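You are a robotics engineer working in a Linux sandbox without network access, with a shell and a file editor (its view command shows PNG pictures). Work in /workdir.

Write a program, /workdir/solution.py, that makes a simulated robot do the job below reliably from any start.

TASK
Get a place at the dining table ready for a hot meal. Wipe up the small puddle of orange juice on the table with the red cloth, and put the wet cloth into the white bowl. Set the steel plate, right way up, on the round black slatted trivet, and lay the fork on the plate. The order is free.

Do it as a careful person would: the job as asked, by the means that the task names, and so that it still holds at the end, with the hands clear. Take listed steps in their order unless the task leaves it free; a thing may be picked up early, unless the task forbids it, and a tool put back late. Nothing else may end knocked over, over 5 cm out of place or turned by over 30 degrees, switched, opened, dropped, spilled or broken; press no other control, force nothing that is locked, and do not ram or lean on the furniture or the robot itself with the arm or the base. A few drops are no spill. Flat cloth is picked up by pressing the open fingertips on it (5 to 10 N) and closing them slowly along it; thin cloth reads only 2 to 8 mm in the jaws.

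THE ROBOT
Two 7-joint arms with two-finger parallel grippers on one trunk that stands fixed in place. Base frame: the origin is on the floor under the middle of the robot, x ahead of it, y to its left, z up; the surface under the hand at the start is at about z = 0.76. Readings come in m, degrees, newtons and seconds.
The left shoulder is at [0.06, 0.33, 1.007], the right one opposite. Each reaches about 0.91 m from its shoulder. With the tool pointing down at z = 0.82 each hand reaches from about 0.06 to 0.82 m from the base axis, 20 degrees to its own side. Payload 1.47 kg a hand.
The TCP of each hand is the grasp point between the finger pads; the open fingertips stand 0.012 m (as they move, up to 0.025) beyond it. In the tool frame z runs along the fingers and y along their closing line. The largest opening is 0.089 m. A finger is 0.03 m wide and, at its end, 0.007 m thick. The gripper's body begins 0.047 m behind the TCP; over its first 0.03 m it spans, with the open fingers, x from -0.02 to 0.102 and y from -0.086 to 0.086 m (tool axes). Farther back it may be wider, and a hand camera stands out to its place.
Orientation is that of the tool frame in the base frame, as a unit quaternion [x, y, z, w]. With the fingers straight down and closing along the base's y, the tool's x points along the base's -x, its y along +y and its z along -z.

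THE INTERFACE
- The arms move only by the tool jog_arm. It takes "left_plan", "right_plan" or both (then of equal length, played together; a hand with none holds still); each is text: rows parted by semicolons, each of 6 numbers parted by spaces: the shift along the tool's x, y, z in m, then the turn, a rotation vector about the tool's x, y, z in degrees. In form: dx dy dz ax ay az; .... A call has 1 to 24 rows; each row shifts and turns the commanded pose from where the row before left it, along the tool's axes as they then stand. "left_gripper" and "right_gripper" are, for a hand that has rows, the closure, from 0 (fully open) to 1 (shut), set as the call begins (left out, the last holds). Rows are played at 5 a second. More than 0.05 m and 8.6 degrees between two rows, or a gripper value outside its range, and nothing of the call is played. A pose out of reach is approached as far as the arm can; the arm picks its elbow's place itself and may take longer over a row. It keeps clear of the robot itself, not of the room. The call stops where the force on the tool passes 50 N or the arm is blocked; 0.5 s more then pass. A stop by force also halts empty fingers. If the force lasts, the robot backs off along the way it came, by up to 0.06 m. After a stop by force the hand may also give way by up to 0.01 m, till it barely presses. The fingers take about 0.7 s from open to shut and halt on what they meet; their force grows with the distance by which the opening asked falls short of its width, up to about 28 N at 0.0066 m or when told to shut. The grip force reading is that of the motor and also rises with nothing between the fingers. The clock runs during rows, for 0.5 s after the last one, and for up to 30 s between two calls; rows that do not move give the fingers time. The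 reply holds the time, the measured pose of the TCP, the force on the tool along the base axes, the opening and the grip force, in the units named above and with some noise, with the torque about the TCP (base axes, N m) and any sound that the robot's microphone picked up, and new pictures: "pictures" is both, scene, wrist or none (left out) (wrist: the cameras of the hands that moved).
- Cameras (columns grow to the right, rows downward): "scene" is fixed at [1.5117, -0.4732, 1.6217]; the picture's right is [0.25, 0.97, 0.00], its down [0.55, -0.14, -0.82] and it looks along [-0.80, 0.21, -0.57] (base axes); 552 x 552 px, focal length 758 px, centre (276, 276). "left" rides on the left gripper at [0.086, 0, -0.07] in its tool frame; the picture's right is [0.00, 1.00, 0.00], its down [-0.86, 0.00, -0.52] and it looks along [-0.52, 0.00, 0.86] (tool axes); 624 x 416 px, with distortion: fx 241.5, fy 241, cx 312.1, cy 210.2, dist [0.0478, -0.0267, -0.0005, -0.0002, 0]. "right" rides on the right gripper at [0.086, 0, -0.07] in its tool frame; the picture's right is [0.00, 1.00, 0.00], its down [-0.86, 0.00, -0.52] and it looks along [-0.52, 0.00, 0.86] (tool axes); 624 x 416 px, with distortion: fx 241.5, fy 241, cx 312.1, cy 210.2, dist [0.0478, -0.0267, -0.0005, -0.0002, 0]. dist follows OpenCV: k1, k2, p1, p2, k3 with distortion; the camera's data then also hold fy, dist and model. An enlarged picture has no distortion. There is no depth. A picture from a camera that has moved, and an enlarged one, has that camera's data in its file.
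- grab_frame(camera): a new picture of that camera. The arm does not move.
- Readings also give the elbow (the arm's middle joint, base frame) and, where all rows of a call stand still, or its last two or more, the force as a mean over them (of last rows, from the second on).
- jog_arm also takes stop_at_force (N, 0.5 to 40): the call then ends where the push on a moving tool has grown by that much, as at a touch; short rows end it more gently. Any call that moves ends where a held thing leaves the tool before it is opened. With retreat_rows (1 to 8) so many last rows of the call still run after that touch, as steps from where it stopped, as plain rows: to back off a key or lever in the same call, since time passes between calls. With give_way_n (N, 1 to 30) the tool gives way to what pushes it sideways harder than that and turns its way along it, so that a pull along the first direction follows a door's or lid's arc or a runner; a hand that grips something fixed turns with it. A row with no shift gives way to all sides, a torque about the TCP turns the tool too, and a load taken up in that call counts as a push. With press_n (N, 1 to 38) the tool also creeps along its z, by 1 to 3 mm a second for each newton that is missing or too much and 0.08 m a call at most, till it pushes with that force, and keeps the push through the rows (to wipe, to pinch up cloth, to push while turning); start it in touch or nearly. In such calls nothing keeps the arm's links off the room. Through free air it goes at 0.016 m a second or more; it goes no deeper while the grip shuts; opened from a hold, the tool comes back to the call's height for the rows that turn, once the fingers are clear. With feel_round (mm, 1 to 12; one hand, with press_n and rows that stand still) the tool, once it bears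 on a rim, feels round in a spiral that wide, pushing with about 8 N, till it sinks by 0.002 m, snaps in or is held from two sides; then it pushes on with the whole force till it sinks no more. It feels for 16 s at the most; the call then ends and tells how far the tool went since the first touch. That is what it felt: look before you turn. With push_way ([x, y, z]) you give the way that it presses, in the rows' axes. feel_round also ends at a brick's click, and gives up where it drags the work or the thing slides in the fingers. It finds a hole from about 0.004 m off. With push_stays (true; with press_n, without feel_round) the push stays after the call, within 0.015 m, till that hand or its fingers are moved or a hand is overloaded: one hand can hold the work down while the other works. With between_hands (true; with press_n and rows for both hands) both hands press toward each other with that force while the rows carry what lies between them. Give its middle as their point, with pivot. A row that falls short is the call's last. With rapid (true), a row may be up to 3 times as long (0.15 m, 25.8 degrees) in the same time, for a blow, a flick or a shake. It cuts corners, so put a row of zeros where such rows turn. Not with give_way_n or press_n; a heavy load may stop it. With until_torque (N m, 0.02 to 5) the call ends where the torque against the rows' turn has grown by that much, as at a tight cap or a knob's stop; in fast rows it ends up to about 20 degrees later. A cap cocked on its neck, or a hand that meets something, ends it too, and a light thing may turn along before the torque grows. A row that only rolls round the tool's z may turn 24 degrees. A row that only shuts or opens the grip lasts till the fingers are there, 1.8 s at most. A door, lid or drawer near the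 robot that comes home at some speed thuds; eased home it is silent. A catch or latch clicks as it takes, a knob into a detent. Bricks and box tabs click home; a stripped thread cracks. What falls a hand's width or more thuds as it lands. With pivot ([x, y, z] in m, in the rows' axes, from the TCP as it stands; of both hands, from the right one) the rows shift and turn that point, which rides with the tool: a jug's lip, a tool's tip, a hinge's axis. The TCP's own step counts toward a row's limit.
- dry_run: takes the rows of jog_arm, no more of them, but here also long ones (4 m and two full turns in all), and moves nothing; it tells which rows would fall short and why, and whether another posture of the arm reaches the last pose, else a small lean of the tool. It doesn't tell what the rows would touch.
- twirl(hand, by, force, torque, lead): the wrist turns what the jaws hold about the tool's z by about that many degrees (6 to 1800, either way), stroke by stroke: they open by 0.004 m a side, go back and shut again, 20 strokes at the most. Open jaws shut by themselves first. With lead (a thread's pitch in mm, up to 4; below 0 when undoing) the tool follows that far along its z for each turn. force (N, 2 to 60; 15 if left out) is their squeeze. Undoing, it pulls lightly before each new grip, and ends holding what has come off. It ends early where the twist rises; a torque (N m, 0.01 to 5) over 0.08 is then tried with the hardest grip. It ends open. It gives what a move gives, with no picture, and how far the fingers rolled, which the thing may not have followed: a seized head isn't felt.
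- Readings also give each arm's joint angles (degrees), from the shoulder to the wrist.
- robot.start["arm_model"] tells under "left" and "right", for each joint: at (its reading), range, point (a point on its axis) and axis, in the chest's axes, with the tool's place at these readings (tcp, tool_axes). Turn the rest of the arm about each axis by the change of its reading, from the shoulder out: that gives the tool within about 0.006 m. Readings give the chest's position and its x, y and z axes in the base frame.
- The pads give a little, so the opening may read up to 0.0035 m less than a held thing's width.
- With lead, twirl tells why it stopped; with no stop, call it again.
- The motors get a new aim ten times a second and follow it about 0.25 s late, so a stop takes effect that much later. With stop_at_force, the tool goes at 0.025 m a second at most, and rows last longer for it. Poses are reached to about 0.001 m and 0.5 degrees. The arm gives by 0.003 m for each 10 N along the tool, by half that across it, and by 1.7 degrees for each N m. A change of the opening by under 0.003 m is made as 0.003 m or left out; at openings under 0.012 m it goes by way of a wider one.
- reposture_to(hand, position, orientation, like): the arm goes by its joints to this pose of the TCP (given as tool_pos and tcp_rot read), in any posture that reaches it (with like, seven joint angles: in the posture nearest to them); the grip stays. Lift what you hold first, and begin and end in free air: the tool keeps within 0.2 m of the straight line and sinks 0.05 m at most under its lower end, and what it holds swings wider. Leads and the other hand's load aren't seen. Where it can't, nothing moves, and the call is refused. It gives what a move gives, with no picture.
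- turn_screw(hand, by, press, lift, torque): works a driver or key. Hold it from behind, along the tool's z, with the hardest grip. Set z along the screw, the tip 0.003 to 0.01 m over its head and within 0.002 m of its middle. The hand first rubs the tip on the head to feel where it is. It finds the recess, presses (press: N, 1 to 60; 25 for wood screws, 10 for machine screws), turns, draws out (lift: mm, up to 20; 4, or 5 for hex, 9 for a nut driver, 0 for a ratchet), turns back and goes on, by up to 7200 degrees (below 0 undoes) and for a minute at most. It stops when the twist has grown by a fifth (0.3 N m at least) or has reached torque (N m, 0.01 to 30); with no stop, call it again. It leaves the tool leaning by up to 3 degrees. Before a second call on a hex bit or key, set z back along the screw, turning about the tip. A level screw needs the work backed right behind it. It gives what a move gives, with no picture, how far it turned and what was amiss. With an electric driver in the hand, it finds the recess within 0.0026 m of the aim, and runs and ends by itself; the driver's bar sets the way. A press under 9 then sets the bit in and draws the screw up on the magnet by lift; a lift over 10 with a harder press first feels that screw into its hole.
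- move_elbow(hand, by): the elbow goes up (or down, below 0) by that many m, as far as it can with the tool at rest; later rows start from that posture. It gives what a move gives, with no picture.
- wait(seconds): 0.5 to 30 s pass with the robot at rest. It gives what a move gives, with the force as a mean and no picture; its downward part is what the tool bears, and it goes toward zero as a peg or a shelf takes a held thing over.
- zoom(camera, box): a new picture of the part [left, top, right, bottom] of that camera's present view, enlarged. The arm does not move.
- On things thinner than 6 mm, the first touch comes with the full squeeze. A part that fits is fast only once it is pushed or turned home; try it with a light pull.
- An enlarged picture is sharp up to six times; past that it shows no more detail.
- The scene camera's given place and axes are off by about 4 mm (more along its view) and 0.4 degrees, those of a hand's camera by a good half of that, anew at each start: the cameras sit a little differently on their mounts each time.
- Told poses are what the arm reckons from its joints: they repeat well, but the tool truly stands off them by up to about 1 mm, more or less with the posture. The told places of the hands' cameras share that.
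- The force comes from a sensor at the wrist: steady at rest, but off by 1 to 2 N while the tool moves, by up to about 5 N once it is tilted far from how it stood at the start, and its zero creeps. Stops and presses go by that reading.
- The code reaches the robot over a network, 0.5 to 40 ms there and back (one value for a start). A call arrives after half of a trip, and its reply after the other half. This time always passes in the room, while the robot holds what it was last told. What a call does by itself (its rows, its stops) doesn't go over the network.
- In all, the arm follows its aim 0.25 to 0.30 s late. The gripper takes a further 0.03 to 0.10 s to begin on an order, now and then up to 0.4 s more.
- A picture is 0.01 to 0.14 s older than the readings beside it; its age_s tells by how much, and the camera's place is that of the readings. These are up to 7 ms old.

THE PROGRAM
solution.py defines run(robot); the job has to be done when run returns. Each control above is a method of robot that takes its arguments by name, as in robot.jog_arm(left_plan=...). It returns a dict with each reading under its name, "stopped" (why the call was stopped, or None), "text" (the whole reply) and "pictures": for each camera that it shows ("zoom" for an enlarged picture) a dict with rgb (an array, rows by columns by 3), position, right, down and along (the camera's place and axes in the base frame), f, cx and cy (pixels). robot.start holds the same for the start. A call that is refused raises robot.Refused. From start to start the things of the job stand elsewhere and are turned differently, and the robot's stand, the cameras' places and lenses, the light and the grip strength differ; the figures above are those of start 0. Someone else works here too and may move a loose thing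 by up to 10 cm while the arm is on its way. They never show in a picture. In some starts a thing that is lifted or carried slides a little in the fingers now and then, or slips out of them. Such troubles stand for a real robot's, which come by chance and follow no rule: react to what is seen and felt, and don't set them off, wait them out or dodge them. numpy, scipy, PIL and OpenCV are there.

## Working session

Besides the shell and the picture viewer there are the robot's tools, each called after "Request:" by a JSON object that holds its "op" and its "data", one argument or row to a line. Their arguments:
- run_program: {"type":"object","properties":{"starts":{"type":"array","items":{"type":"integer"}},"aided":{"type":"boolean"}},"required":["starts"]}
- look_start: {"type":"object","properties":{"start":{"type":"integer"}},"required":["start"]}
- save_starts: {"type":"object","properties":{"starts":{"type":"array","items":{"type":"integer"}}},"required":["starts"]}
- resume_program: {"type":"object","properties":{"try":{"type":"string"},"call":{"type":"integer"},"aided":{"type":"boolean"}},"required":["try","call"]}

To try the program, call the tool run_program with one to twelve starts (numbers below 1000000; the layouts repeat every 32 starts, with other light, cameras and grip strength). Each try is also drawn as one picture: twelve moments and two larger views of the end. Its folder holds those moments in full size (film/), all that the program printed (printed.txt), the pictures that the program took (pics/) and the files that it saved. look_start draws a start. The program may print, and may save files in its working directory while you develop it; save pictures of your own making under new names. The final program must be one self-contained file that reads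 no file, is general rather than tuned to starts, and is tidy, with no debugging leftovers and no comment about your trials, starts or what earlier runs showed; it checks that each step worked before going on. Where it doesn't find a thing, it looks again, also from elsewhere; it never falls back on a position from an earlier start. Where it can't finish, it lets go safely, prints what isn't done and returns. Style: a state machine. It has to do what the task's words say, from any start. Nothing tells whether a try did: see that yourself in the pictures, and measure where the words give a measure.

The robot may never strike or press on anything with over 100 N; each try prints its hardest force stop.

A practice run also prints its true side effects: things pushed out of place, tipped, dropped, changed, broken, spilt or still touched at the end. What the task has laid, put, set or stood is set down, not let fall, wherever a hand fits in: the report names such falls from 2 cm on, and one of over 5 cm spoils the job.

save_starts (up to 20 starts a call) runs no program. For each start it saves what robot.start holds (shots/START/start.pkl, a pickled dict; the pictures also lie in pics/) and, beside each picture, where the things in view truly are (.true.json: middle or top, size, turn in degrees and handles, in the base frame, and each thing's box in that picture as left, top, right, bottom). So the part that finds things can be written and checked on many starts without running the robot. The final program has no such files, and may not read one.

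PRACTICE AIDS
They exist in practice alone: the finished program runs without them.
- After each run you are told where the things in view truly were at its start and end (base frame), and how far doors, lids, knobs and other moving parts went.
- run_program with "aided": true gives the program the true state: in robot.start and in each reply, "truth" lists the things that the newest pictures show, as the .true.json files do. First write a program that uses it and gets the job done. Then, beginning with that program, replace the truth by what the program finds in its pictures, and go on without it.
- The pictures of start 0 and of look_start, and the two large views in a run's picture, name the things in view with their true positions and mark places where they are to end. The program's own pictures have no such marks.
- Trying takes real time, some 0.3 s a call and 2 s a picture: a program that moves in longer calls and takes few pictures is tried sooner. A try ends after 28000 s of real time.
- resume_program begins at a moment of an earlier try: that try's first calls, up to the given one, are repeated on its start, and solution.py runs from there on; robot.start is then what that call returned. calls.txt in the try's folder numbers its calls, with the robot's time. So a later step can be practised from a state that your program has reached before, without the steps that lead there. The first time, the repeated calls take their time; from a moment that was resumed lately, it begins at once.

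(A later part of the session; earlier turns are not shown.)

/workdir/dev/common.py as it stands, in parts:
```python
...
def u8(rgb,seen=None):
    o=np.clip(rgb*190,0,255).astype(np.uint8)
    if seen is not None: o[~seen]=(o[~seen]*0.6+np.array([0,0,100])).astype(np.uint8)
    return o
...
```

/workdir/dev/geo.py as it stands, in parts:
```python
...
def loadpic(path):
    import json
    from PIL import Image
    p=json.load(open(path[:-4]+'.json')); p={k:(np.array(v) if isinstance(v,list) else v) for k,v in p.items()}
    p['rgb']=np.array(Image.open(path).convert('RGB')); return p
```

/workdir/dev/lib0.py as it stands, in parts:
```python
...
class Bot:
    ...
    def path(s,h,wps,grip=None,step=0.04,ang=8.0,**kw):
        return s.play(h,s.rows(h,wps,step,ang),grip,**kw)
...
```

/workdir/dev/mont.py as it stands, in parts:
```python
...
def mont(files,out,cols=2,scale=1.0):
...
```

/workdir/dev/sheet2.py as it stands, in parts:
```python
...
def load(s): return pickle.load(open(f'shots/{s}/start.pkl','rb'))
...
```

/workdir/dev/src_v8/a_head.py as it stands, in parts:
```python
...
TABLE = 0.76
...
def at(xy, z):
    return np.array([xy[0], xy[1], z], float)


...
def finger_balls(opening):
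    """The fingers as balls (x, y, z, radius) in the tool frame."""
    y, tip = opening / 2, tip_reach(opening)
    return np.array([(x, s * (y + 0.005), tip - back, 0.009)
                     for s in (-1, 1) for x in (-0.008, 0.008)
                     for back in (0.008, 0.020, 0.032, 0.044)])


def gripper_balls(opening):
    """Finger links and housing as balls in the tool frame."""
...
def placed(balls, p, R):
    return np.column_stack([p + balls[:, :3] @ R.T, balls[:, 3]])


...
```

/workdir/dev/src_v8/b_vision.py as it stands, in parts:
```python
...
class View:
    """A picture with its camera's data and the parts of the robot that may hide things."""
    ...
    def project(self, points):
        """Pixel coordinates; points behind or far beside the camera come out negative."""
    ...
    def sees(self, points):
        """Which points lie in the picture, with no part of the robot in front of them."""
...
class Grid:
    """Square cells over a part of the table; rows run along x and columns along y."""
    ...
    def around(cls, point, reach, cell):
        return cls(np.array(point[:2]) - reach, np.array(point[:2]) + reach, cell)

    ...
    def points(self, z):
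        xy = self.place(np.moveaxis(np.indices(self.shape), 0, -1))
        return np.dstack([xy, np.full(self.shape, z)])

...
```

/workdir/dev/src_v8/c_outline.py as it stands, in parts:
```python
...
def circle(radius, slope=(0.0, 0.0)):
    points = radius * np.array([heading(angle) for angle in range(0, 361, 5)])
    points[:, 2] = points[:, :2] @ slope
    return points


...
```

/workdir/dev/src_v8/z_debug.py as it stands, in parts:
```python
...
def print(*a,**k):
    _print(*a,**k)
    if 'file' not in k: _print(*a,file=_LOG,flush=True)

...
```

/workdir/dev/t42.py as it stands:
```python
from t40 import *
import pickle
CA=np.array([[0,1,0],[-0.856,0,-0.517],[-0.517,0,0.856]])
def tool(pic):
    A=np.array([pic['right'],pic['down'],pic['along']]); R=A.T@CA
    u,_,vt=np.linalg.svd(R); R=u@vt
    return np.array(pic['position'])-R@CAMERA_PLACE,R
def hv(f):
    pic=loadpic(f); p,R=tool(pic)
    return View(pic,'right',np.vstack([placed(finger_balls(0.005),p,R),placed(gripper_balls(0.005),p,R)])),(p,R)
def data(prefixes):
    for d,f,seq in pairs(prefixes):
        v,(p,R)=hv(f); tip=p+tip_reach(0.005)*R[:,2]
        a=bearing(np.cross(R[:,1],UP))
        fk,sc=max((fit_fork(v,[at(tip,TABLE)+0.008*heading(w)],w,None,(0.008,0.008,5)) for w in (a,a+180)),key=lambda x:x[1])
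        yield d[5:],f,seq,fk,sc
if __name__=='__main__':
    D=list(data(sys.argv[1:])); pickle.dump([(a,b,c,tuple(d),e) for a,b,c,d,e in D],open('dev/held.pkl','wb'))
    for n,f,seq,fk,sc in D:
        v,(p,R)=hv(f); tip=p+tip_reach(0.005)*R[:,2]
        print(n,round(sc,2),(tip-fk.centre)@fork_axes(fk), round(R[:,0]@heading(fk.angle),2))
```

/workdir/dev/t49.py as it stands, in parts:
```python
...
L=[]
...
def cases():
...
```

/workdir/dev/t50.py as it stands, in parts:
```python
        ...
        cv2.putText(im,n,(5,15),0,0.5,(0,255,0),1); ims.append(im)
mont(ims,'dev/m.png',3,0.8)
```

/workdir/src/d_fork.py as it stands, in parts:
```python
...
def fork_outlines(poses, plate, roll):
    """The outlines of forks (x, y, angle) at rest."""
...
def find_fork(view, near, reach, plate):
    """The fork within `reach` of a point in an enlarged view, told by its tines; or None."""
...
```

```bash
cd /workdir && cat src/e_robot.py src/g_plan.py
```

```text
# ---------------------------------------------------------------- moving and looking

class Hand:
    """One arm with its gripper and camera."""

    def __init__(self, rig, side):
        self.rig, self.side = rig, side
        self.model = Kinematics(rig.robot.start, side)
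        self.sign = np.sign(self.model.shoulder[1])
        self.caution = 0.0      # narrows the shoulder's limits once the upper arm has met something
        self.dead_ends = []     # poses at which the arm could not go on
        inward = heading(-42 * self.sign)
        self.parked = (at((0.43, 0.38 * self.sign), TABLE + 0.43),
                       tool_axes(0.84 * inward - UP, inward))
        self.parked_balls = self.model.balls(self.model.posture(*self.parked), 0.015)
        self.parked_balls[:, 3] += ARM_MARGIN

    def reading(self, name):
        return self.rig.readings[f"{self.side}_{name}"]

    @property
    def pose(self):
        axes = Rot.from_quat(self.reading("tcp_rot")).as_matrix()
        return np.array(self.reading("tool_pos")), axes

    @property
    def joints(self):
        return np.radians(self.reading("joint angles"))

    @property
    def opening(self):
        return float(self.reading("gripper_width"))

    @property
    def push_from_below(self):
        return float(self.reading("ft_force")[2])

    def outward(self, point):
        """The level direction from this arm's shoulder to a point."""
        return unit(at(point[:2] - self.model.shoulder[:2], 0.0))

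    def leaning(self, point, lean):
        """Fingers down but leaning away from the shoulder, with the camera on the far side."""
        out, lean = self.outward(point), np.radians(lean)
        return tool_axes(out * np.sin(lean) - UP * np.cos(lean), out)

    def posture(self, p, R):
        q = self.model.posture(p, R)
        return q if q is not None and self.allows(q) else None

    def shoulder_room(self, q):
        """Degrees left before the upper arm, or the housing at its side, comes near a chair."""
        deepest, widest = SHOULDER_LIMITS[self.side]
        swing, lean = np.degrees([-self.sign * q[0], q[1]])
        dip = np.degrees(np.arctan2(np.sin(q[1]) * np.cos(q[0]), np.cos(q[1])))
        return min(deepest - dip - 0.3 * max(swing, 0),
                   widest - swing - 0.3 * max(lean, 0)) - self.caution

    def allows(self, q):
        return self.model.margin(q) > 6 and self.shoulder_room(q) > 0

    def follow(self, poses, q):
        """The postures in which the arm would pass through the poses from q, or None."""
        postures, last = [], self.model.forward(q)[:2]
        for pose in poses:
            for p, R in between(last, pose, 0.05, 15):
                q = self.model.solve(p, R, q)
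                if q is None or not self.allows(q):
                    return None
                postures.append(q)
            last = pose
        return postures

    def dead_ends_near(self, poses):
        return sum(any(pose_gap(pose, end) < 0.07 for pose in poses) for end in self.dead_ends)

    def give_up(self, why):
        """End the step; unless the load has merely slipped, later plans avoid this pose."""
        if "left the tool" not in why:
            self.dead_ends.append(self.pose)
        raise StepFailed(f"the {self.side} arm {why}")

    def jog(self, rows, opening=None, **options):
        """Play rows; returns why they were stopped, or None."""
        if opening is not None:
            options[f"{self.side}_gripper"] = float(np.clip(1 - opening / FULL_OPENING, 0, 1))
        for i in range(0, len(rows), 24):
            plan = "; ".join(" ".join(f"{v:.5f}" for v in row) for row in rows[i:i + 24])
            stopped = self.rig.call("jog_arm", **{f"{self.side}_plan": plan}, **options)["stopped"]
            if stopped and "upper arm" in stopped:
                self.caution += max(0.0, self.shoulder_room(self.joints) + 3)
            if stopped:
                return stopped
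        return None

    def rows(self, poses, step):
        rows, last = [], self.pose
        for pose in poses:
            for p, R in between(last, pose, step, min(8.0, 300 * step)):
                swing = Rot.from_matrix(last[1].T @ R).as_rotvec(degrees=True)
                rows.append(np.r_[last[1].T @ (p - last[0]), swing])
                last = p, R
        return rows

    def go(self, *poses, step=0.035, opening=None, **options):
        """Move through the poses in straight lines; the last one has to be reached."""
        stopped = self.jog(self.rows(poses, step), opening, **options)
        if stopped:
            self.give_up(f"was {stopped}")
        if pose_gap(self.pose, poses[-1]) > (0.04 if "press_n" in options else 0.015):
            self.give_up("fell short of its aim")

    def feel(self, *poses, force, step=0.005, opening=None):
        """Move slowly through the poses until the push reaches `force`; True if it did."""
        stopped = self.jog(self.rows(poses, step), opening, stop_at_force=force)
        if stopped and "as much as was asked" not in stopped:
            self.give_up(f"was {stopped}")
        return bool(stopped)

    def shift(self, by, **options):
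        p, R = self.pose
        self.go((p + by, R), **options)

    def grip(self, opening, rows=3):
        self.jog([np.zeros(6)] * rows, opening)

    def aloft(self, p, R):
        """A pose at travelling height from which the arm can go straight to the given one."""
        for back in np.arange(0.0, 0.25, 0.04):
            high = at(p - back * self.outward(p), max(p[2], TRAVEL_HEIGHT))
            q = self.posture(high, R)
            if q is not None and self.follow([(p, R)], q):
                return high, q
        return None, None

    def rise(self):
        p, R = self.pose
        if p[2] < TRAVEL_HEIGHT - 0.01:
            high, _ = self.aloft(p, R)
            high = at(p - 0.1 * self.outward(p), TRAVEL_HEIGHT) if high is None else high
            first = at(p + 0.1 * (high - p), max(p[2], TABLE + 0.13))
            self.jog(self.rows([(first, R), (high, R)], 0.035))

    def fly(self, p, R, opening):
        """Take the empty hand to a pose well above the table, from wherever it is."""
        here, axes = self.pose
        near = gap(here, p) < 0.15 and Rot.from_matrix(axes.T @ R).magnitude() < 0.7
        if not (near and here[2] > TABLE + 0.11 and self.follow([(p, R)], self.joints)):
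            high, q = self.aloft(p, R)
            if high is None:
                raise StepFailed(f"the {self.side} arm has no way to its aim")
            self.rise()
            reply = self.rig.call("reposture_to", hand=self.side, position=high.tolist(),
                                  orientation=Rot.from_matrix(R).as_quat().tolist(),
                                  like=np.degrees(q).tolist())
            if reply["stopped"]:
                self.give_up(f"was {reply['stopped']}")
        self.go((p, R), opening=opening)

    def park(self):
        """Wait high on the arm's own side, with the camera on the table."""
        if np.linalg.norm(self.pose[0] - self.parked[0]) > 0.01:
            self.fly(*self.parked, opening=0.015)

    def travel(self, p, R, opening=None):
        """Go to a pose over the table, once the other hand is out of the way."""
        self.rig.other(self).park()
        self.fly(p, R, opening)

    def viewpoint(self, target, distance):
        """A pose whose camera looks as steeply as it can at a point, clear of the fingers."""
        for lean in (14, 5, 24, -5, 34, -15, 44, 54):
            R = self.leaning(target, lean)
            p = target - distance * (R @ unit([-0.26, 0.0, 0.97])) - R @ CAMERA_PLACE
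            q = self.posture(p, R)
            if q is None or self.model.margin(q) <= 25 or self.dead_ends_near([(p, R)]):
                continue
            if self.aloft(p, R)[0] is not None:
                return p, R
        return None


class Rig:
    """The robot: its two hands, its cameras and its newest readings."""

    def __init__(self, robot):
        self.robot = robot
        self.readings = dict(robot.start)
        self.hands = {side: Hand(self, side) for side in SIDES}

    def call(self, name, **arguments):
        try:
            reply = getattr(self.robot, name)(**arguments)
        except self.robot.Refused as refusal:
            raise StepFailed(f"{name} was refused: {refusal}") from refusal
        self.readings.update(reply)
        return reply

    def other(self, hand):
        return self.hands[SIDES[1 - SIDES.index(hand.side)]]

    def park(self):
        for hand in self.hands.values():
            hand.park()

    def view(self, picture, camera):
        balls = [hand.model.balls(hand.joints, hand.opening, with_camera=side != camera)
                 for side, hand in self.hands.items()]
        return View(picture, camera, np.vstack(balls))

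    def look(self, camera):
        return self.view(self.call("grab_frame", camera=camera)["pictures"][camera], camera)

    def look_all(self):
        return [self.look(camera) for camera in (*SIDES, "scene")]

    def look_closely(self, point, distance):
        """A view from right above a point by the nearer hand that can take one, or None."""
        for hand in sorted(self.hands.values(), key=lambda h: gap(h.model.shoulder, point)):
            pose = hand.viewpoint(point, distance)
            if pose is not None:
                hand.travel(*pose)
                return self.look(hand.side)
        return None

    def zoom(self, wide, point, reach):
        """An enlarged picture of what lies within `reach` of a point of the wide view."""
        half = max(reach / wide.pixel_size(point), 45.0)
        size = np.array(wide.rgb.shape[1::-1])
        half = min(half, size.min() / 2 - 1)
        middle = np.clip(wide.project(point), half, size - half)
        box = [int(v) for v in (*(middle - half), *(middle + half))]
        reply = self.call("zoom", camera=wide.camera, box=box)
        return self.view(reply["pictures"]["zoom"], wide.camera)



# ---------------------------------------------------------------- choosing how to hold things

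RIM_OPENING, RIM_GRIP = 0.030, 0.004
RIM_DEPTH = 0.027                       # how far the jaws reach over the plate's rim
PICK_SLOPE, CARRY_SLOPE, SET_SLOPE = 36, 11, 23
FORK_OPENING, CLOTH_OPENING = 0.035, 0.07
FORK_SPOTS = {-0.008: 0.0, -0.04: 1.5, -0.075: 4.0}     # on the handle, from the middle: their cost
FORK_CLEARANCE = 0.03                   # of the carried fork, beside and over the plate's rim
FAR, AWKWARD = 0.72, 9.0                # a fork this far off and this costly to take is drawn near

RimHold = namedtuple("RimHold", "hand azimuth side")
ForkHold = namedtuple("ForkHold", "fork grasp")
ClothHold = namedtuple("ClothHold", "hang")     # how far the cloth may hang below the hand


def cheapest(options, extra_cost):
    """Of (cost, option) pairs, the one for which cost + extra_cost(option) is least."""
    best = np.inf, None
    for cost, option in sorted(options, key=lambda pair: pair[0]):
        if cost >= best[0]:
            break
        best = min(best, (cost + extra_cost(option), option), key=lambda pair: pair[0])
    return best


def choose(options, extra_cost, purpose):
    cost, option = cheapest(options, extra_cost)
    if cost == np.inf:
        raise StepFailed(f"there is no clear way to {purpose}")
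    return option


def risk(hand, poses, obstacles, opening, q=None):
    """A cost for passing near obstacles, joint limits or dead ends, and the posture at the end.

    Without a posture q to start from, the hand comes to the first pose from above.
    """
    q = hand.aloft(*poses[0])[1] if q is None else q
    postures = None if q is None else hand.follow(poses, q)
    if postures is None:
        return np.inf, None
    model, room = hand.model, 1.0
    gripper = np.vstack([finger_balls(opening), gripper_balls(opening)])
    robot = np.vstack([model.stand_balls(), hand.rig.other(hand).parked_balls])
    way = [model.forward(q)[:2] for q in postures]
    for q, (p, R) in zip(postures, way):
        arm = np.vstack([placed(CAMERA_BALLS, p, R), model.link_balls(q)])
        arm = arm[np.linalg.norm(arm[:, :3] - model.shoulder, axis=1) > 0.2]
        body = np.vstack([arm, placed(gripper, p, R)])
        apart = np.linalg.norm(body[:, None, :3] - robot[:, :3], axis=-1)
        room = min(room, obstacles.clearance(body), (apart - body[:, 3:] - robot[:, 3]).min(),
                   (arm[:, 2] - arm[:, 3]).min() - TABLE)
    if room < 0:
        return np.inf, None
    margin = min(min(model.margin(q), 20 + hand.shoulder_room(q)) for q in postures)
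    cost = 100 * max(0, 0.03 - room) + 0.1 * max(0, 28 - margin) + 4 * hand.dead_ends_near(way)
    return cost, postures[-1]


def with_tips_at(point, R, opening):
    """The pose in which the fingers' lowest edge is level with a point between their tips."""
    p = point - tip_reach(opening) * R[:, 2]
    return p + UP * (0.012 * abs(R[2, 0]) + (opening / 2 + 0.007) * abs(R[2, 1])), R


def rim_pose(centre, hold, slope, opening):
    """The pose that has the lower pad under the rim of a level plate, sloping down to it."""
    out, slope = heading(hold.azimuth), np.radians(slope)
    along = -out * np.cos(slope) - UP * np.sin(slope)
    upper = -out * np.sin(slope) + UP * np.cos(slope)
    p = (centre + out * PLATE.radius + along * (RIM_DEPTH - tip_reach(opening))
         + upper * (opening / 2 - 0.002))
    return p, tool_axes(along, hold.side * np.cross(UP, out))


def plate_approach(scene, hold):
    """Hovering, beside the rim, and astride it; the lower tip always stays off the table."""
    out = heading(hold.azimuth)
    height = scene.plate[2] + PLATE.radius * (scene.plate_slope @ out[:2])
    too_low = max(0.0, TABLE + PLATE.height - height)
    centre = at(scene.plate, height + too_low) - out * (0.003 + too_low)
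    astride = rim_pose(centre, hold, PICK_SLOPE, RIM_OPENING)
    beside = moved(astride, 0.04 * out)
    return moved(beside, 0.06 * UP), beside, astride


def plate_delivery(centre, target, hold):
    """Over the target at the plate's present height, set down on it, and drawn back."""
    down = rim_pose(at(target, TABLE + TRIVET.height + PLATE.height), hold, SET_SLOPE, RIM_GRIP)
    over = rim_pose(at(target, centre[2]), hold, CARRY_SLOPE, RIM_GRIP)
    return over, down, moved(down, -0.045 * down[1][:, 2])


def plate_carry_height(scene):
    tallest = scene.obstacles("plate", "chair").tallest(scene.plate, scene.trivet, PLATE.radius)
    return TABLE + tallest + 0.033 + PLATE.height


def plate_turns(hold):
    return [(0.012 * abs(by), hold._replace(azimuth=hold.azimuth + by))
            for by in range(-90, 91, 15)]


def plan_plate(scene):
    """Where on the rim to take the plate so that it can also be set down."""
    at_pick = at_place = scene.obstacles("plate", "trivet")
    if gap(scene.plate, scene.trivet) > TRIVET.radius + PLATE_FOOT:
        at_pick = scene.obstacles("plate")
    lifted = at(scene.plate, plate_carry_height(scene))

    def cost(hold):
        poses = [*plate_approach(scene, hold), rim_pose(lifted, hold, CARRY_SLOPE, RIM_GRIP)]
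        first, q = risk(hold.hand, poses, at_pick, RIM_OPENING)
        if q is None:
            return np.inf
        return first + cheapest(plate_turns(hold), lambda end: risk(
            hold.hand, plate_delivery(lifted, scene.trivet, end), at_place, RIM_GRIP, q)[0])[0]

    options = []
    for hand, azimuth, side in product(scene.rig.hands.values(), range(0, 360, 12), (1, -1)):
        own_side = heading(azimuth)[1] * hand.sign
        downhill = max(0.0, -scene.plate_slope @ heading(azimuth)[:2])
        options.append((15 * gap(hand.model.shoulder, scene.plate) - own_side + 10 * downhill,
                        RimHold(hand, azimuth, side)))
    return choose(options, cost, "take the plate")


def carrying(grasp, start, end):
    """The pose that takes a fork, grasped where it lay at the start, to another place."""
    swing = fork_axes(end) @ fork_axes(start).T
    return moved(turned(grasp, start.centre, swing), end.centre - start.centre)


def fork_grasp(fork, hold):
    """The pose with the open fingertips on both sides of the handle."""
    spot, pitch, roll, flip = hold
    along, across, up = fork_axes(fork).T
    R = turn(along, roll) @ turn(across, pitch) @ tool_axes(-up, flip * along)
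    p, _ = with_tips_at(np.zeros(3), fork_axes(fork).T @ R, FORK_OPENING)
    return fork.centre + fork_axes(fork) @ p + spot * along, R


def fork_lift(scene, fork):
    """The fork's way, low over the table, to a place higher than the plate's rim."""
    high = scene.plate[2] + FORK_CLEARANCE
    if gap(fork.centre, scene.plate) < PLATE.radius + FORK_HALF and fork.centre[2] > TABLE:
        return [fork._replace(centre=at(fork.centre, max(high, fork.centre[2] + 0.02)), pitch=0)]
    away = unit(at(fork.centre - scene.plate, 0.0))
    beside = scene.plate + (PLATE.radius + FORK_HALF + FORK_CLEARANCE) * away
    others = scene.obstacles("plate", "trivet", "fork", "chair")
    low = TABLE + 0.014 + others.tallest(fork.centre, beside, 0.05)
    places = at(fork.centre, low), at(beside, low), at(beside, max(low, high))
    return [fork._replace(centre=place) for place in places]


def fork_delivery(scene, fork, by):
    """The fork over the plate, turned by an angle, and on it with its tines dipped."""
    angle = fork.angle + by
    middle = scene.plate - 0.013 * heading(angle)
    return (fork._replace(centre=middle + FORK_CLEARANCE * UP, angle=angle, pitch=0),
            fork._replace(centre=middle - 0.017 * UP, angle=angle, pitch=-9))


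def fork_turns():
    return [(0.004 * abs(by), by) for by in range(-180, 181, 15)]


def plan_fork(scene):
    """The cost, and the hand with its hold, to take the fork and lay it on the plate."""
    fork, at_place = scene.fork, scene.obstacles("fork", "plate", "trivet")
    beside_plate = gap(fork.centre, scene.plate) > PLATE.radius + 0.06
    at_pick = scene.obstacles("fork") if beside_plate else at_place
    lift = fork_lift(scene, fork)

    def cost(option):
        hand, grasp = option[0], fork_grasp(fork, option[1])
        poses = [moved(grasp, 0.07 * UP), grasp] + [carrying(grasp, fork, f) for f in lift]
        first, q = risk(hand, poses, at_pick, FORK_OPENING)
        if q is None:
            return np.inf
        return first + cheapest(fork_turns(), lambda by: risk(
            hand, [carrying(grasp, fork, f) for f in fork_delivery(scene, fork, by)],
            at_place, 0.02, q)[0])[0]

    holds = product(FORK_SPOTS, (0, 12, -12, 24, -24, 34, -34, 44, -44),
                    (0, 7, -7, 13, -13, 22, -22, 32, -32), (1, -1))
    options = [(FORK_SPOTS[hold[0]] + (hold[1] / 30) ** 2 + (hold[2] / 12) ** 4, (hand, hold))
               for hold, hand in product(holds, scene.rig.hands.values())]
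    return cheapest(options, cost)


def plan_drag(scene):
    """The hand, and its poses: over a far fork, with the shut fingertips on it, and drawn back.

    Where the reach allows, the tips' lower edge comes down just beyond the fork, as a rake.
    """
    fork, obstacles, options = scene.fork, scene.obstacles("fork"), []
    for hand, spot, lean, rake in product(scene.rig.hands.values(), np.linspace(-0.09, 0.09, 13),
                                          (30, 44, 54), (0.008, 0.0)):
        point = fork.centre + spot * heading(fork.angle)
        out = hand.outward(point)
        point = point + (rake + 0.015 * np.cos(np.radians(lean))) * out
        press = with_tips_at(point, hand.leaning(point, lean), 0.0)
        options.append(((spot / 0.04) ** 2 + (lean / 40) ** 2 - 600 * rake,
                        (hand, [moved(press, 0.06 * UP), press, moved(press, -0.09 * out)])))
    return choose(options, lambda option: risk(*option, obstacles, 0.0)[0], "reach the fork")


def plan_cloth(scene, hand):
    """The pose that presses the open fingertips on the cloth, as near its middle as may be."""
    grid, cloth = scene.grid, scene.cloth
    depth = ndimage.distance_transform_edt(grid.mask(cloth.points)) * grid.cell
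    inner = grid.place(np.argwhere(depth >= min(0.03, depth.max())))
    in_bowl = scene.bowl is not None and gap(cloth.centre, scene.bowl) < BOWL.radius + 0.03
    obstacles = scene.obstacles("cloth", *["bowl"] * in_bowl)
    middle, options = (scene.bowl if in_bowl else cloth.centre)[:2], []
    for nearer, lean in product((0.0, 0.03, 0.06, 0.09), (0, 15, 28, 36, 44, 52)):
        aim = middle - nearer * hand.outward(cloth.centre)[:2]
        point = at(inner[np.argmin(np.linalg.norm(inner - aim, axis=1))], TABLE)
        options.append(((nearer / 0.04) ** 2 + (lean / 30) ** 2,
                        with_tips_at(point, hand.leaning(point, lean), CLOTH_OPENING)))
    return choose(options, lambda grasp: risk(
        hand, [moved(grasp, 0.1 * UP), grasp], obstacles, CLOTH_OPENING)[0], "take the cloth")


def plan_wipe(scene, hand, hang):
    """From above the table beside the puddle, down, and to and fro across it."""
    puddle, obstacles = scene.puddle, scene.obstacles("cloth")
    centre, options = at(puddle.centre, TABLE + 0.005), []
    for by, lean in product(range(0, 360, 45), (10, 22, 34, 44)):
        along = heading(bearing(hand.outward(centre)) + by)
        across = np.cross(UP, along)
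        length, width = (np.abs((puddle.points - puddle.centre) @ way[:2]).max()
                         for way in (along, across))
        strokes = [(-1, 0), (1, 0), (1, 1), (-1, 1), (-1, -1), (1, -1), (1, 0), (-1, 0)]
        poses = [with_tips_at(centre + along * a * (length + 0.025) + across * b * 0.7 * width,
                              hand.leaning(centre, lean), 0.0) for a, b in strokes]
        options.append((abs(by - 180) / 200 + (lean / 30) ** 2,
                        [moved(poses[0], hang * UP), *poses]))
    return choose(options, lambda poses: risk(hand, poses, obstacles, 0.01, hand.joints)[0],
                  "wipe the puddle")


def plan_stow(scene, hand, hang):
    """With the cloth hanging over the bowl, and with the fingertips down in it."""
    obstacles, options = scene.obstacles("cloth", "bowl"), []
    for lean in (0, 10, 20, 30):
        down = with_tips_at(scene.bowl - 0.03 * UP, hand.leaning(scene.bowl, lean), 0.0)
        options.append(((lean / 15) ** 2, (moved(down, (hang + 0.03) * UP), down)))
    return choose(options, lambda poses: risk(hand, poses, obstacles, 0.04, hand.joints)[0],
                  "reach the bowl")
```

```bash
cd /workdir && cat src/h_job.py; cat dev/final.sh dev/build.sh
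```

```text
# ---------------------------------------------------------------- the state machine

MOST_TRIES = 8

Goal = namedtuple("Goal", "complaint holds needs first_state")


class Job:
    """Each state is a method that returns the next one.

    survey -> take_plate -> set_plate -> survey
    survey -> take_fork -> lay_fork, or drag_fork if it is too far off -> survey
    survey -> take_cloth -> wipe -> stow_cloth -> survey
    survey -> finish; a step that fails leads through let_go back to survey.
    """

    def __init__(self, robot):
        self.rig = Rig(robot)
        self.scene = Scene(self.rig)
        self.tries = Counter()
        self.hand = None        # the hand at work
        self.hold = None        # how it holds its load, or None
        self.doubted = None     # where the fork was taken to lie when its grip looked wrong

    def run(self):
        state = self.survey
        while state is not None:
            print(f"{self.rig.readings['time']:6.1f} s  {state.__name__}")
            try:
                state = state()
            except StepFailed as failure:
                print(f"{'':10}{failure}")
                self.tries["failures"] += 1
                state = self.let_go

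    def goals(self):
        scene = self.scene
        level_plate = None if scene.plate_slope.any() else scene.plate
        return (Goal("the plate is not on the trivet", scene.plate_on_trivet,
                     (scene.plate, scene.trivet), self.take_plate),
                Goal("the fork is not on the plate", scene.fork_on_plate,
                     (level_plate, scene.fork), self.take_fork),
                Goal("the puddle is not wiped up", scene.table_dry,
                     (scene.cloth, scene.puddle), self.take_cloth),
                Goal("the cloth is not in the bowl", scene.cloth_in_bowl,
                     (scene.cloth, scene.bowl), self.take_cloth))

    def survey(self):
        if self.tries["failures"] > 4 * MOST_TRIES:
            return self.finish
        self.scene.survey()
        report(self)
        workable = [goal for goal in self.goals()
                    if not goal.holds and self.tries[goal.complaint] < MOST_TRIES
                    and all(thing is not None for thing in goal.needs)]
        if not workable:
            return self.finish
        # A goal that has used half of its tries waits for the others, which may make room.
        goal = min(workable, key=lambda each: self.tries[each.complaint] >= MOST_TRIES / 2)
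        self.tries[goal.complaint] += 1
        return goal.first_state

    def finish(self):
        with suppress(StepFailed):
            self.rig.park()
        undone = [goal.complaint for goal in self.goals() if not goal.holds]
        print("Not done: " + "; ".join(undone) + "." if undone else "The place is ready.")

    def let_go(self):
        """Set down whatever is held, and draw the hand back."""
        hand = self.hand
        if isinstance(self.hold, ForkHold):
            self.scene.fork_hint = at(hand.pose[0], TABLE)
        if hand is not None:
            with suppress(StepFailed):
                if self.hold is not None and hand.opening > EMPTY_GRIP:
                    hand.feel(self.way_down(), force=5)
            with suppress(StepFailed):
                hand.grip(max(hand.opening + 0.012, 0.02))
                hand.shift(-0.05 * hand.pose[1][:, 2], step=0.015)
        self.hand = self.hold = None
        return self.survey

    def way_down(self):
        """The pose that would rest the hand's load on the table right below it."""
        if isinstance(self.hold, RimHold):
            centre = at(self.held_plate(), TABLE + PLATE.height)
            return rim_pose(centre, self.hold, PICK_SLOPE, RIM_GRIP)
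        p, R = self.hand.pose
        return at(p, TABLE + (0.02 if isinstance(self.hold, ForkHold) else 0.10)), R

    def check_grip(self, name, widest):
        if not EMPTY_GRIP < self.hand.opening < widest:
            raise StepFailed(f"the {name} is not in the grip ({self.hand.opening:.4f} m)")

    # ------------------------------------------------------------ plate

    def take_plate(self):
        scene, hold = self.scene, plan_plate(self.scene)
        hand = self.hand = hold.hand
        planned = scene.plate
        debug("hold", hand.side, hold[1:])
        hand.travel(*plate_approach(scene, hold)[0], opening=RIM_OPENING)
        scene.find_plate(self.rig.look_all(), near=planned)
        debug("plate", scene.plate, scene.trivet)
        if scene.plate is None or gap(scene.plate, planned) > 0.025:
            raise StepFailed("the plate is no longer where it was")
        hover, beside, astride = plate_approach(scene, hold)
        if hand.feel(hover, beside, force=6):
            hand.give_up("has met something beside the plate")
        hand.feel(astride, force=6)
        debug("astride", hand)
        p, R = hand.pose
        hand.go((p - 0.004 * UP, R), opening=0.014, step=0.002)
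        hand.grip(0.0)
        debug("shut", hand)
        self.check_grip("plate", 0.022)
        self.hold = hold
        lifted = at(scene.plate, plate_carry_height(scene))
        hand.go(rim_pose(lifted, hold, CARRY_SLOPE, RIM_GRIP), step=0.008)
        debug("lifted", hand)
        self.check_grip("plate", 0.016)
        if scene.fork_on_plate:
            scene.fork_hint = scene.trivet
        return self.set_plate

    def held_plate(self):
        """Where the plate's centre should be, going by the pose of the hand."""
        return self.hand.pose[0] - rim_pose(np.zeros(3), self.hold, CARRY_SLOPE, RIM_GRIP)[0]

    def watch_plate(self):
        """Look at the held plate and the trivet: the plate's centre, its slip, and its droop."""
        scene, hold = self.scene, self.hold
        self.check_grip("plate", 0.016)
        centre, views = self.held_plate(), self.rig.look_all()
        seen, tilt, score = fit_held_plate(views, centre, heading(hold.azimuth))
        if score < 0.3:
            raise StepFailed("the plate does not sit in the grip as it should")
        scene.find_trivet(views, seen)
        debug("held", centre, seen, tilt, score, scene.trivet, self.hand)
        droop = (PLATE.radius + PLATE_FOOT) * np.sin(np.radians(tilt))
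        return centre, at(seen - centre, 0.0), droop

    def set_plate(self):
        """Carry the plate over in short legs, looking before each, and set it down."""
        scene, hand = self.scene, self.hand
        for _ in range(6):
            centre, slip, droop = self.watch_plate()
            scene.plate = at(centre + slip, TABLE + PLATE.height)
            centre[2] = plate_carry_height(scene) + max(0.0, droop - 0.02)
            obstacles, start = scene.obstacles("plate", "trivet"), self.hold

            def delivery(hold, target=scene.trivet):
                offset = turn(UP, hold.azimuth - start.azimuth) @ slip
                return plate_delivery(centre, target - offset, hold)

            end = choose(plate_turns(start), lambda hold: risk(
                hand, delivery(hold), obstacles, RIM_GRIP, hand.joints)[0], "the trivet")
            distance = gap(scene.plate, scene.trivet)
            part = 1 - 0.2 / distance if distance > 0.26 else 1.0
            self.hold = start._replace(azimuth=start.azimuth + part * (end.azimuth - start.azimuth))
            stop = scene.plate + part * (scene.trivet - scene.plate)
            hand.go(rim_pose(centre, start, CARRY_SLOPE, RIM_GRIP), delivery(self.hold, stop)[0],
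                    step=0.02)
            if distance < 0.02:
                break
        self.check_grip("plate", 0.016)
        carried = hand.push_from_below
        hand.feel(moved(delivery(end)[1], -0.003 * UP), force=12)
        debug("down", delivery(end)[1][0], hand, carried)
        if hand.push_from_below < carried + 1.0:
            raise StepFailed("the plate has not met the trivet")
        p, R = hand.pose
        upper = R[:, 1] * np.sign(R[2, 1])
        hand.go((p + 0.003 * upper, R), opening=0.021, step=0.001)
        self.hold = None
        debug("open", hand)
        hand.shift(-0.045 * R[:, 2], step=0.01)
        return self.survey

    # ------------------------------------------------------------ fork

    def take_fork(self):
        scene = self.scene
        scene.inspect_fork()
        if scene.fork is None:
            raise StepFailed("the fork is no longer where it was")
        fork, (cost, plan) = scene.fork, plan_fork(scene)
        distance = min(gap(hand.model.shoulder, fork.centre) for hand in self.rig.hands.values())
        debug("cost", cost, distance)
        if cost > AWKWARD and distance > FAR:
            return self.drag_fork
        if plan is None:
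            raise StepFailed("there is no clear way to take the fork")
        hand, hold = plan
        self.hand = hand
        debug("fork", fork, hand.side, hold)
        grasp = fork_grasp(fork, hold)
        hand.travel(*moved(grasp, 0.07 * UP), opening=FORK_OPENING)
        seen, score = fit_fork(self.rig.look(hand.side), [fork.centre], fork.angle, scene.plate,
                               roll=fork.roll)
        debug("hover", seen, score)
        if score < 0.25 or gap(seen.centre, fork.centre) > 0.025:
            raise StepFailed("the fork is no longer where it was")
        if score > 0.45:
            fork, grasp = seen, fork_grasp(seen, hold)
        hand.go(moved(grasp, 0.025 * UP))
        hand.feel(moved(grasp, -0.005 * UP), force=3)
        debug("touch", grasp[0], hand)
        hand.grip(0.018)
        hand.feel(moved(grasp, -0.006 * UP), force=3, step=0.002)
        debug("touch", grasp[0], hand)
        hand.grip(0.0)
        debug("shut", hand)
        self.check_fork_seat(fork)
        self.hold = ForkHold(fork, hand.pose)
        way = fork_lift(scene, fork)
        hand.go(*[carrying(self.hold.grasp, fork, f) for f in way], step=0.02)
        debug("lifted", hand)
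        self.check_fork_seat(way[-1], most_tip=50)
        return self.lay_fork

    def check_fork_seat(self, fork, most_tip=0):
        """The fork has to sit in the jaws as planned; a doubt is raised once for each place."""
        self.check_grip("fork", 0.018)
        if self.doubted is None or gap(self.doubted, fork.centre) > 0.01:
            view = self.rig.look(self.hand.side).past(self.scene.plate, PLATE.radius + 0.005)
            if fork_lies_elsewhere(view, fork, most_tip):
                self.doubted = fork.centre
                raise StepFailed("the fork does not sit in the grip as it should")

    def drag_fork(self):
        """Press on a fork that is too far off to take, and draw it nearer."""
        hand, (over, press, drawn) = plan_drag(self.scene)
        self.hand = hand
        debug("drag", hand.side, press[0], press[1][:, 2])
        hand.travel(*over, opening=0.0)
        hand.go(moved(press, 0.03 * UP))
        if not hand.feel(moved(press, -0.005 * UP), force=3):
            raise StepFailed("the fingertips have not met the fork")
        debug("touch", press[0], hand)
        p, R = hand.pose
        bearing_down = [(p, R)] * 8
        hand.go(*bearing_down, (at(drawn[0], p[2]), R), step=0.008, press_n=6,
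                push_way=(R.T @ -UP).tolist())
        debug("drawn", hand)
        self.scene.fork_hint = self.scene.fork.centre + drawn[0] - press[0]
        hand.shift(0.05 * UP, step=0.01)
        return self.survey

    def lay_fork(self):
        """Bring the fork over the plate in short legs, looking after each, and lay it down.

        If the plate moves, the fork may have tipped in the jaws: it goes back and higher.
        """
        scene, hand, (fork, grasp) = self.scene, self.hand, self.hold

        def delivery(by):
            return [carrying(grasp, fork, f) for f in fork_delivery(scene, fork, by)]

        expected, higher = scene.plate, 0.0
        for _ in range(20):
            obstacles, start = scene.obstacles("fork", "plate", "trivet"), hand.pose
            over, laid = delivery(choose(fork_turns(), lambda by: risk(
                hand, delivery(by), obstacles, 0.02, hand.joints)[0], "the plate"))
            legs = between(start, moved(over, higher * UP), 0.05, 40)
            hand.go(legs[0], step=0.025)
            self.check_grip("fork", 0.018)
            scene.find_plate(self.rig.look_all(), near=expected)
            debug("plate", expected, scene.plate, len(legs))
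            if scene.plate is None:
                raise StepFailed("the plate is no longer where it was")
            if gap(scene.plate, expected) > 0.012:
                expected, higher = scene.plate, min(higher + 0.025, 0.05)
                hand.go(start, moved(start, 0.025 * UP), step=0.025)
            elif len(legs) == 1:
                break
        hand.feel(moved(laid, 0.015 * UP), moved(laid, -0.02 * UP), force=3)
        debug("laid", laid[0], hand)
        hand.grip(0.022)
        scene.fork_hint, self.hold = scene.plate, None
        hand.shift(0.05 * UP, step=0.015)
        return self.survey

    # ------------------------------------------------------------ cloth

    def take_cloth(self):
        scene = self.scene
        places = [scene.cloth.centre] + [p for p in (scene.bowl,) if p is not None]
        hand = self.hand = min(self.rig.hands.values(),
                               key=lambda h: max(gap(h.model.shoulder, p) for p in places))
        view = self.rig.look_closely(at(scene.cloth.centre, TABLE), 0.36)
        found = view and find_cloth(view, Grid.around(scene.cloth.centre, 0.3, 0.003))
        debug("cloth", scene.cloth.centre, found and (found[0].centre, found[0].area, found[1]))
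        if found and found[1] > 0.7:
            scene.cloth = found[0]
        grasp = plan_cloth(scene, hand)
        hand.travel(*moved(grasp, 0.1 * UP), opening=CLOTH_OPENING)
        hand.go(moved(grasp, 0.045 * UP))
        hand.feel(moved(grasp, -0.012 * UP), force=5)
        debug("touch", grasp[0], hand)
        if not scene.cloth_at_bowl and not scene.cloth_unmoved(self.rig.look_all()):
            raise StepFailed("the cloth is no longer where it was")
        hand.shift(0.003 * UP)
        for opening in (0.05, 0.03, 0.015, 0.0):
            hand.grip(opening, rows=1)
            debug("shut", hand)
        self.check_grip("cloth", 0.04)
        hang = 0.05 + np.linalg.norm(scene.cloth.points - grasp[0][:2], axis=1).max()
        self.hold = ClothHold(hang)
        p, R = hand.pose
        hand.go((p + 0.1 * UP, R), (p + hang * UP - 0.05 * hand.outward(p), R), step=0.025)
        debug("lifted", hang, hand)
        self.check_grip("cloth", 0.04)
        return self.stow_cloth if scene.table_dry or scene.puddle is None else self.wipe

    def wipe(self):
        scene, hand, hang = self.scene, self.hand, self.hold.hang
        for _ in range(4):
            above, first, *strokes = plan_wipe(scene, hand, hang)
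            hand.go(above, moved(first, 0.05 * UP))
            self.check_grip("cloth", 0.04)
            hand.feel(moved(first, -0.005 * UP), force=3)
            debug("touch", first[0], hand)
            height = hand.pose[0][2]
            hand.go(*[(at(p, height), R) for p, R in strokes], step=0.02, press_n=4,
                    push_way=(first[1].T @ -UP).tolist())
            debug("wiped", hand)
            hand.shift(hang * UP)
            self.check_grip("cloth", 0.04)
            if scene.bowl is not None:
                hand.go(plan_stow(scene, hand, hang)[0])
            scene.check_spill(self.rig.look_all())
            debug("dry", scene.table_dry, scene.puddle.centre, scene.puddle.area)
            if scene.table_dry:
                break
        return self.stow_cloth

    def stow_cloth(self):
        scene, hand, hang = self.scene, self.hand, self.hold.hang
        if scene.bowl is None:
            raise StepFailed("there is no bowl for the cloth")
        above, planned = plan_stow(scene, hand, hang)[0], scene.bowl
        for back in (0.0, 0.08):
            hand.go(moved(above, -back * hand.outward(planned)))
            scene.find_bowl(self.rig.look_all(), near=planned)
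            debug("bowl", scene.bowl)
            if scene.bowl is not None:
                break
        else:
            raise StepFailed("the bowl is no longer where it was")
        above, down = plan_stow(scene, hand, hang)
        hand.go(above, moved(down, 0.04 * UP), step=0.02)
        self.check_grip("cloth", 0.04)
        hand.feel(down, force=3)
        debug("down", down[0], hand)
        hand.grip(0.05)
        self.hold = None
        hand.shift(0.12 * UP, step=0.02)
        return self.survey


def run(robot):
    Job(robot).run()
cd /workdir
cat src/[a-h]_*.py | grep -vE '^\s*(debug|report)\(' > solution.py
python3 - <<'PY'
import re
s=open('/workdir/solution.py').read()
s=re.sub(r'\n+(# -{20,})', r'\n\n\n\1', s)
open('/workdir/solution.py','w').write(s.rstrip('\n')+'\n')
PY
awk 'length>100{print FILENAME": "FNR": "length": "$0}' solution.py
python3 -c "import solution" && rm -rf __pycache__
python3 -m pyflakes solution.py 2>/dev/null
wc -l solution.py
cd /workdir; cat src/*.py > solution.py
```

```bash
cd /workdir && ls runs/047_start371 && head -c 2500 runs/047_start371/calls.txt; ls runs/047_start371/pics | sed -n 1,80p | tr '\n' ' '; cat runs/047_start371/pics/$(ls runs/047_start371/pics | grep json | sed -n 5p)
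```

```text
calls.txt
film
film.png
pics
printed.txt
solution.py
1 2.7 s reposture_to
2 3.5 s jog_arm
3 5.7 s reposture_to
4 6.5 s jog_arm
5 6.6 s grab_frame
6 6.6 s grab_frame
7 6.7 s grab_frame
8 8.7 s zoom
9 10.9 s reposture_to
10 12.7 s jog_arm
11 12.7 s grab_frame
12 12.8 s grab_frame
13 12.8 s grab_frame
14 16.4 s jog_arm
15 18.8 s jog_arm
16 20.0 s jog_arm
17 21.4 s jog_arm
18 24.2 s jog_arm
19 24.2 s grab_frame
20 24.3 s grab_frame
21 24.4 s grab_frame
22 26.8 s jog_arm
23 26.9 s grab_frame
24 26.9 s grab_frame
25 27.0 s grab_frame
26 30.5 s jog_arm
27 30.6 s grab_frame
28 30.6 s grab_frame
29 30.7 s grab_frame
30 32.1 s jog_arm
31 34.6 s jog_arm
32 35.8 s jog_arm
33 37.4 s jog_arm
34 39.4 s jog_arm
35 42.2 s reposture_to
36 44.4 s jog_arm
37 44.4 s grab_frame
38 44.5 s grab_frame
39 44.5 s grab_frame
40 44.6 s zoom
41 44.6 s zoom
42 44.7 s zoom
43 45.7 s zoom
44 49.6 s reposture_to
45 51.0 s jog_arm
46 51.0 s grab_frame
47 51.1 s zoom
48 55.3 s jog_arm
49 55.3 s grab_frame
50 56.4 s jog_arm
51 58.5 s jog_arm
52 59.9 s jog_arm
53 61.0 s jog_arm
54 62.6 s jog_arm
55 62.7 s grab_frame
56 65.1 s jog_arm
57 65.2 s grab_frame
58 66.6 s jog_arm
59 66.6 s grab_frame
60 66.7 s grab_frame
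61 66.7 s grab_frame
62 68.5 s jog_arm
63 68.5 s grab_frame
64 68.6 s grab_frame
65 68.6 s grab_frame
66 70.1 s jog_arm
67 70.1 s grab_frame
68 70.2 s grab_frame
69 70.2 s grab_frame
70 71.7 s jog_arm
71 71.7 s grab_frame
72 71.8 s grab_frame
73 71.8 s grab_frame
74 73.3 s jog_arm
75 73.3 s grab_frame
76 73.4 s grab_frame
77 73.4 s grab_frame
78 74.8 s jog_arm
79 74.9 s grab_frame
80 74.9 s grab_frame
81 75.0 s grab_frame
82 78.3 s jog_arm
83 79.7 s jog_arm
84 81.1 s jog_arm
85 82.9 s jog_arm
86 87.3 s reposture_to
87 88.7 s jog_arm
88 88.7 s grab_frame
89 88.8 s grab_frame
90 88.8 s grab_frame
91 88.9 s zoom
92 88.9 s zoom
93 89.0 s zoom
94 89.9 s zoom
95 94.0 s reposture_to
96 95.8 s jog_arm
97 95.9 s grab_frame
98 98.4 s jog_arm
99 99.4 s jog_arm
100 102.2 s jog_arm
101 102.3 s grab_frame
102 102.3 s grab_frame
103 102.4 s grab_frame
104 103.2 s jog_arm
105 105.2 s jog_arm
106 106.6 s jog_arm
107 107.9 s jog_arm
108 109.5 s jog_arm
109 112.0 s jog_arm
110 114.6 s jog_arm
111 117.4 s jog_arm
112 122.8 s jog_arm
113 125.6 s jog_arm
114 127.6 s jog_arm
115 129.8 s jog_arm
116 129.8 s grab_frame
117 129.9 s grab_frame
118 129.9 s grab_frame
119 130.0 s zoom
120 130.1 s zoom
121 130.1 s zoom
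122 131.1 s jog_arm
123 131.2 s grab_frame
124 131.2 s grab_frame
125 131.3 s grab_frame
126 134.2 s jog_arm
127 136.6 s jog_arm
128 138.2 s jog_arm
000_left.json 000_left.png 000_right.json 000_right.png 000_scene.json 000_scene.png 006_right.json 006_right.png 007_left.json 007_left.png 008_scene.json 008_scene.png 009_zoom.json 009_zoom.png 013_right.json 013_right.png 014_left.json 014_left.png 015_scene.json 015_scene.png 023_right.json 023_right.png 024_left.json 024_left.png 025_scene.json 025_scene.png 027_right.json 027_right.png 028_left.json 028_left.png 029_scene.json 029_scene.png 031_right.json 031_right.png 032_left.json 032_left.png 033_scene.json 033_scene.png 043_right.json 043_right.png 044_left.json 044_left.png 045_scene.json 045_scene.png 046_zoom.json 046_zoom.png 047_zoom.json 047_zoom.png 048_zoom.json 048_zoom.png 049_zoom.json 049_zoom.png 053_left.json 053_left.png 054_zoom.json 054_zoom.png 057_left.json 057_left.png 064_left.json 064_left.png 066_left.json 066_left.png 069_right.json 069_right.png 070_left.json 070_left.png 071_scene.json 071_scene.png 073_right.json 073_right.png 074_left.json 074_left.png 075_scene.json 075_scene.png 077_right.json 077_right.png 078_left.json 078_left.png 079_scene.json 079_scene.png {"position": [0.4447, 0.3671, 1.3002], "right": [-0.6708, -0.7417, -0.0012], "down": [-0.7321, 0.6623, -0.1594], "along": [0.1191, -0.106, -0.9872], "f": 241.5, "cx": 312.1, "cy": 210.2, "fy": 241.0, "dist": [0.0478, -0.0267, -0.0005, -0.0002, 0], "model": "radial", "age_s": 0.031}
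```

```bash
cd /workdir && cat > dev/t51.py <<'EOF'
from t49 import *
import t49
ims=[]
for c in cases():
    if (c[0],c[1]) in (('047_start371','table'),):
        n,kind,f,t=c
        pos=np.array(json.load(open(f[:-4]+'.json'))['position']); k=int(os.path.basename(f).split('_')[0])
        pic=json.load(open(os.path.dirname(f)+f'/{k-1:03d}_left.json')); p,R=tool(pic)
        for op in (0.021,0.0235,0.026,0.030):
            balls=np.vstack([placed(finger_balls(op),p,R),placed(gripper_balls(op),p,R)])
            v=View(loadpic(f),'left',balls); pl=at(t['trivet']['centre'],0.803); near=at(t['fork']['centre'],TABLE)
            del L[:]
            fk=find_fork(v,near,0.1,pl); im=u8(v.rgb).copy()
            g=Grid.around(near,0.3,0.002); P=g.points(TABLE).reshape(-1,3); s=v.sees(P)
            for q in v.project(P[~s]):
                if 0<=q[0]<im.shape[1] and 0<=q[1]<im.shape[0]: im[int(q[1]),int(q[0])]=(0,255,0)
            print(op,fk,t['fork']['yaw'],[l[5] for l in L if l[0]=='fit'])
            if fk:
                o=fork_outlines(np.array([[*fk.centre[:2],fk.angle]]),pl,0)[0]
                for q,s in zip(v.project(o),v.sees(o)): cv2.circle(im,tuple(int(x) for x in q),1,(255,0,0) if s else (0,0,255),-1)
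            cv2.putText(im,str(op),(5,15),0,0.5,(0,255,0),1); ims.append(im)
mont(ims,'dev/m.png',2,1.0)
EOF
python3 dev/t51.py
```

```text
0.021 Fork(centre=array([0.573, 0.118, 0.76 ]), angle=np.float64(-16.841418886556493), pitch=np.float64(0.0), roll=0) 176.0 [0.5646770106439002]
0.0235 Fork(centre=array([0.573, 0.119, 0.76 ]), angle=np.float64(-18.070838499976677), pitch=np.float64(0.0), roll=0) 176.0 [0.5084569791191985]
0.026 Fork(centre=array([0.709, 0.089, 0.76 ]), angle=np.float64(176.5881995152887), pitch=np.float64(0.0), roll=0) 176.0 [0.5240318670005496]
0.03 Fork(centre=array([0.709, 0.089, 0.76 ]), angle=np.float64(176.5881995152887), pitch=np.float64(0.0), roll=0) 176.0 [0.5240277174827859]
```

View /workdir/dev/m.png

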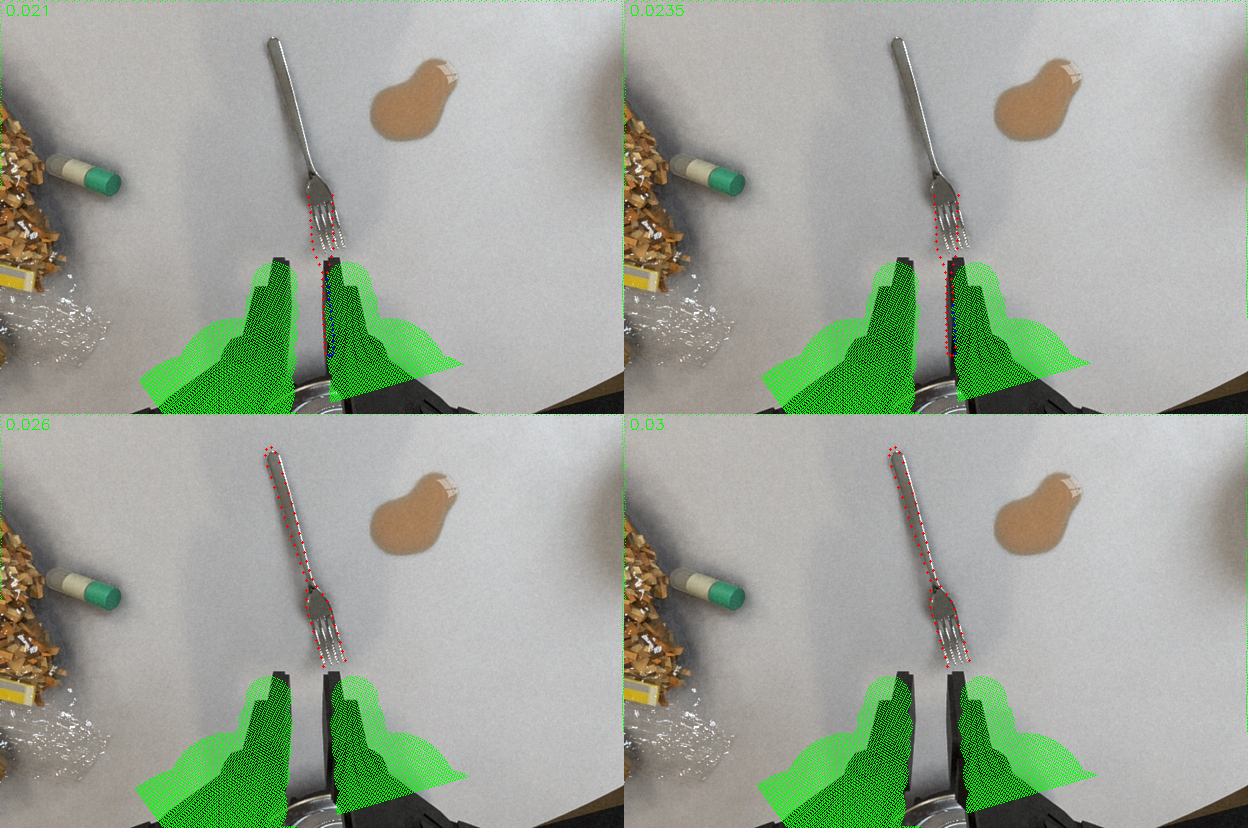

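```bash
cd /workdir && sed -i 's/for op in (0.021,0.0235,0.026,0.030)/for op in (0.012,0.015,0.017,0.019)/' dev/t51.py && python3 dev/t51.py
```

```text
0.012 Fork(centre=array([0.709, 0.089, 0.76 ]), angle=np.float64(176.5881995152887), pitch=np.float64(0.0), roll=0) 176.0 [0.5240387535238399]
0.015 Fork(centre=array([0.709, 0.089, 0.76 ]), angle=np.float64(176.5881995152887), pitch=np.float64(0.0), roll=0) 176.0 [0.5240387535238399]
0.017 Fork(centre=array([0.709, 0.089, 0.76 ]), angle=np.float64(176.5881995152887), pitch=np.float64(0.0), roll=0) 176.0 [0.5240367114236355]
0.019 Fork(centre=array([0.709, 0.089, 0.76 ]), angle=np.float64(176.5881995152887), pitch=np.float64(0.0), roll=0) 176.0 [0.5240364951617816]
```

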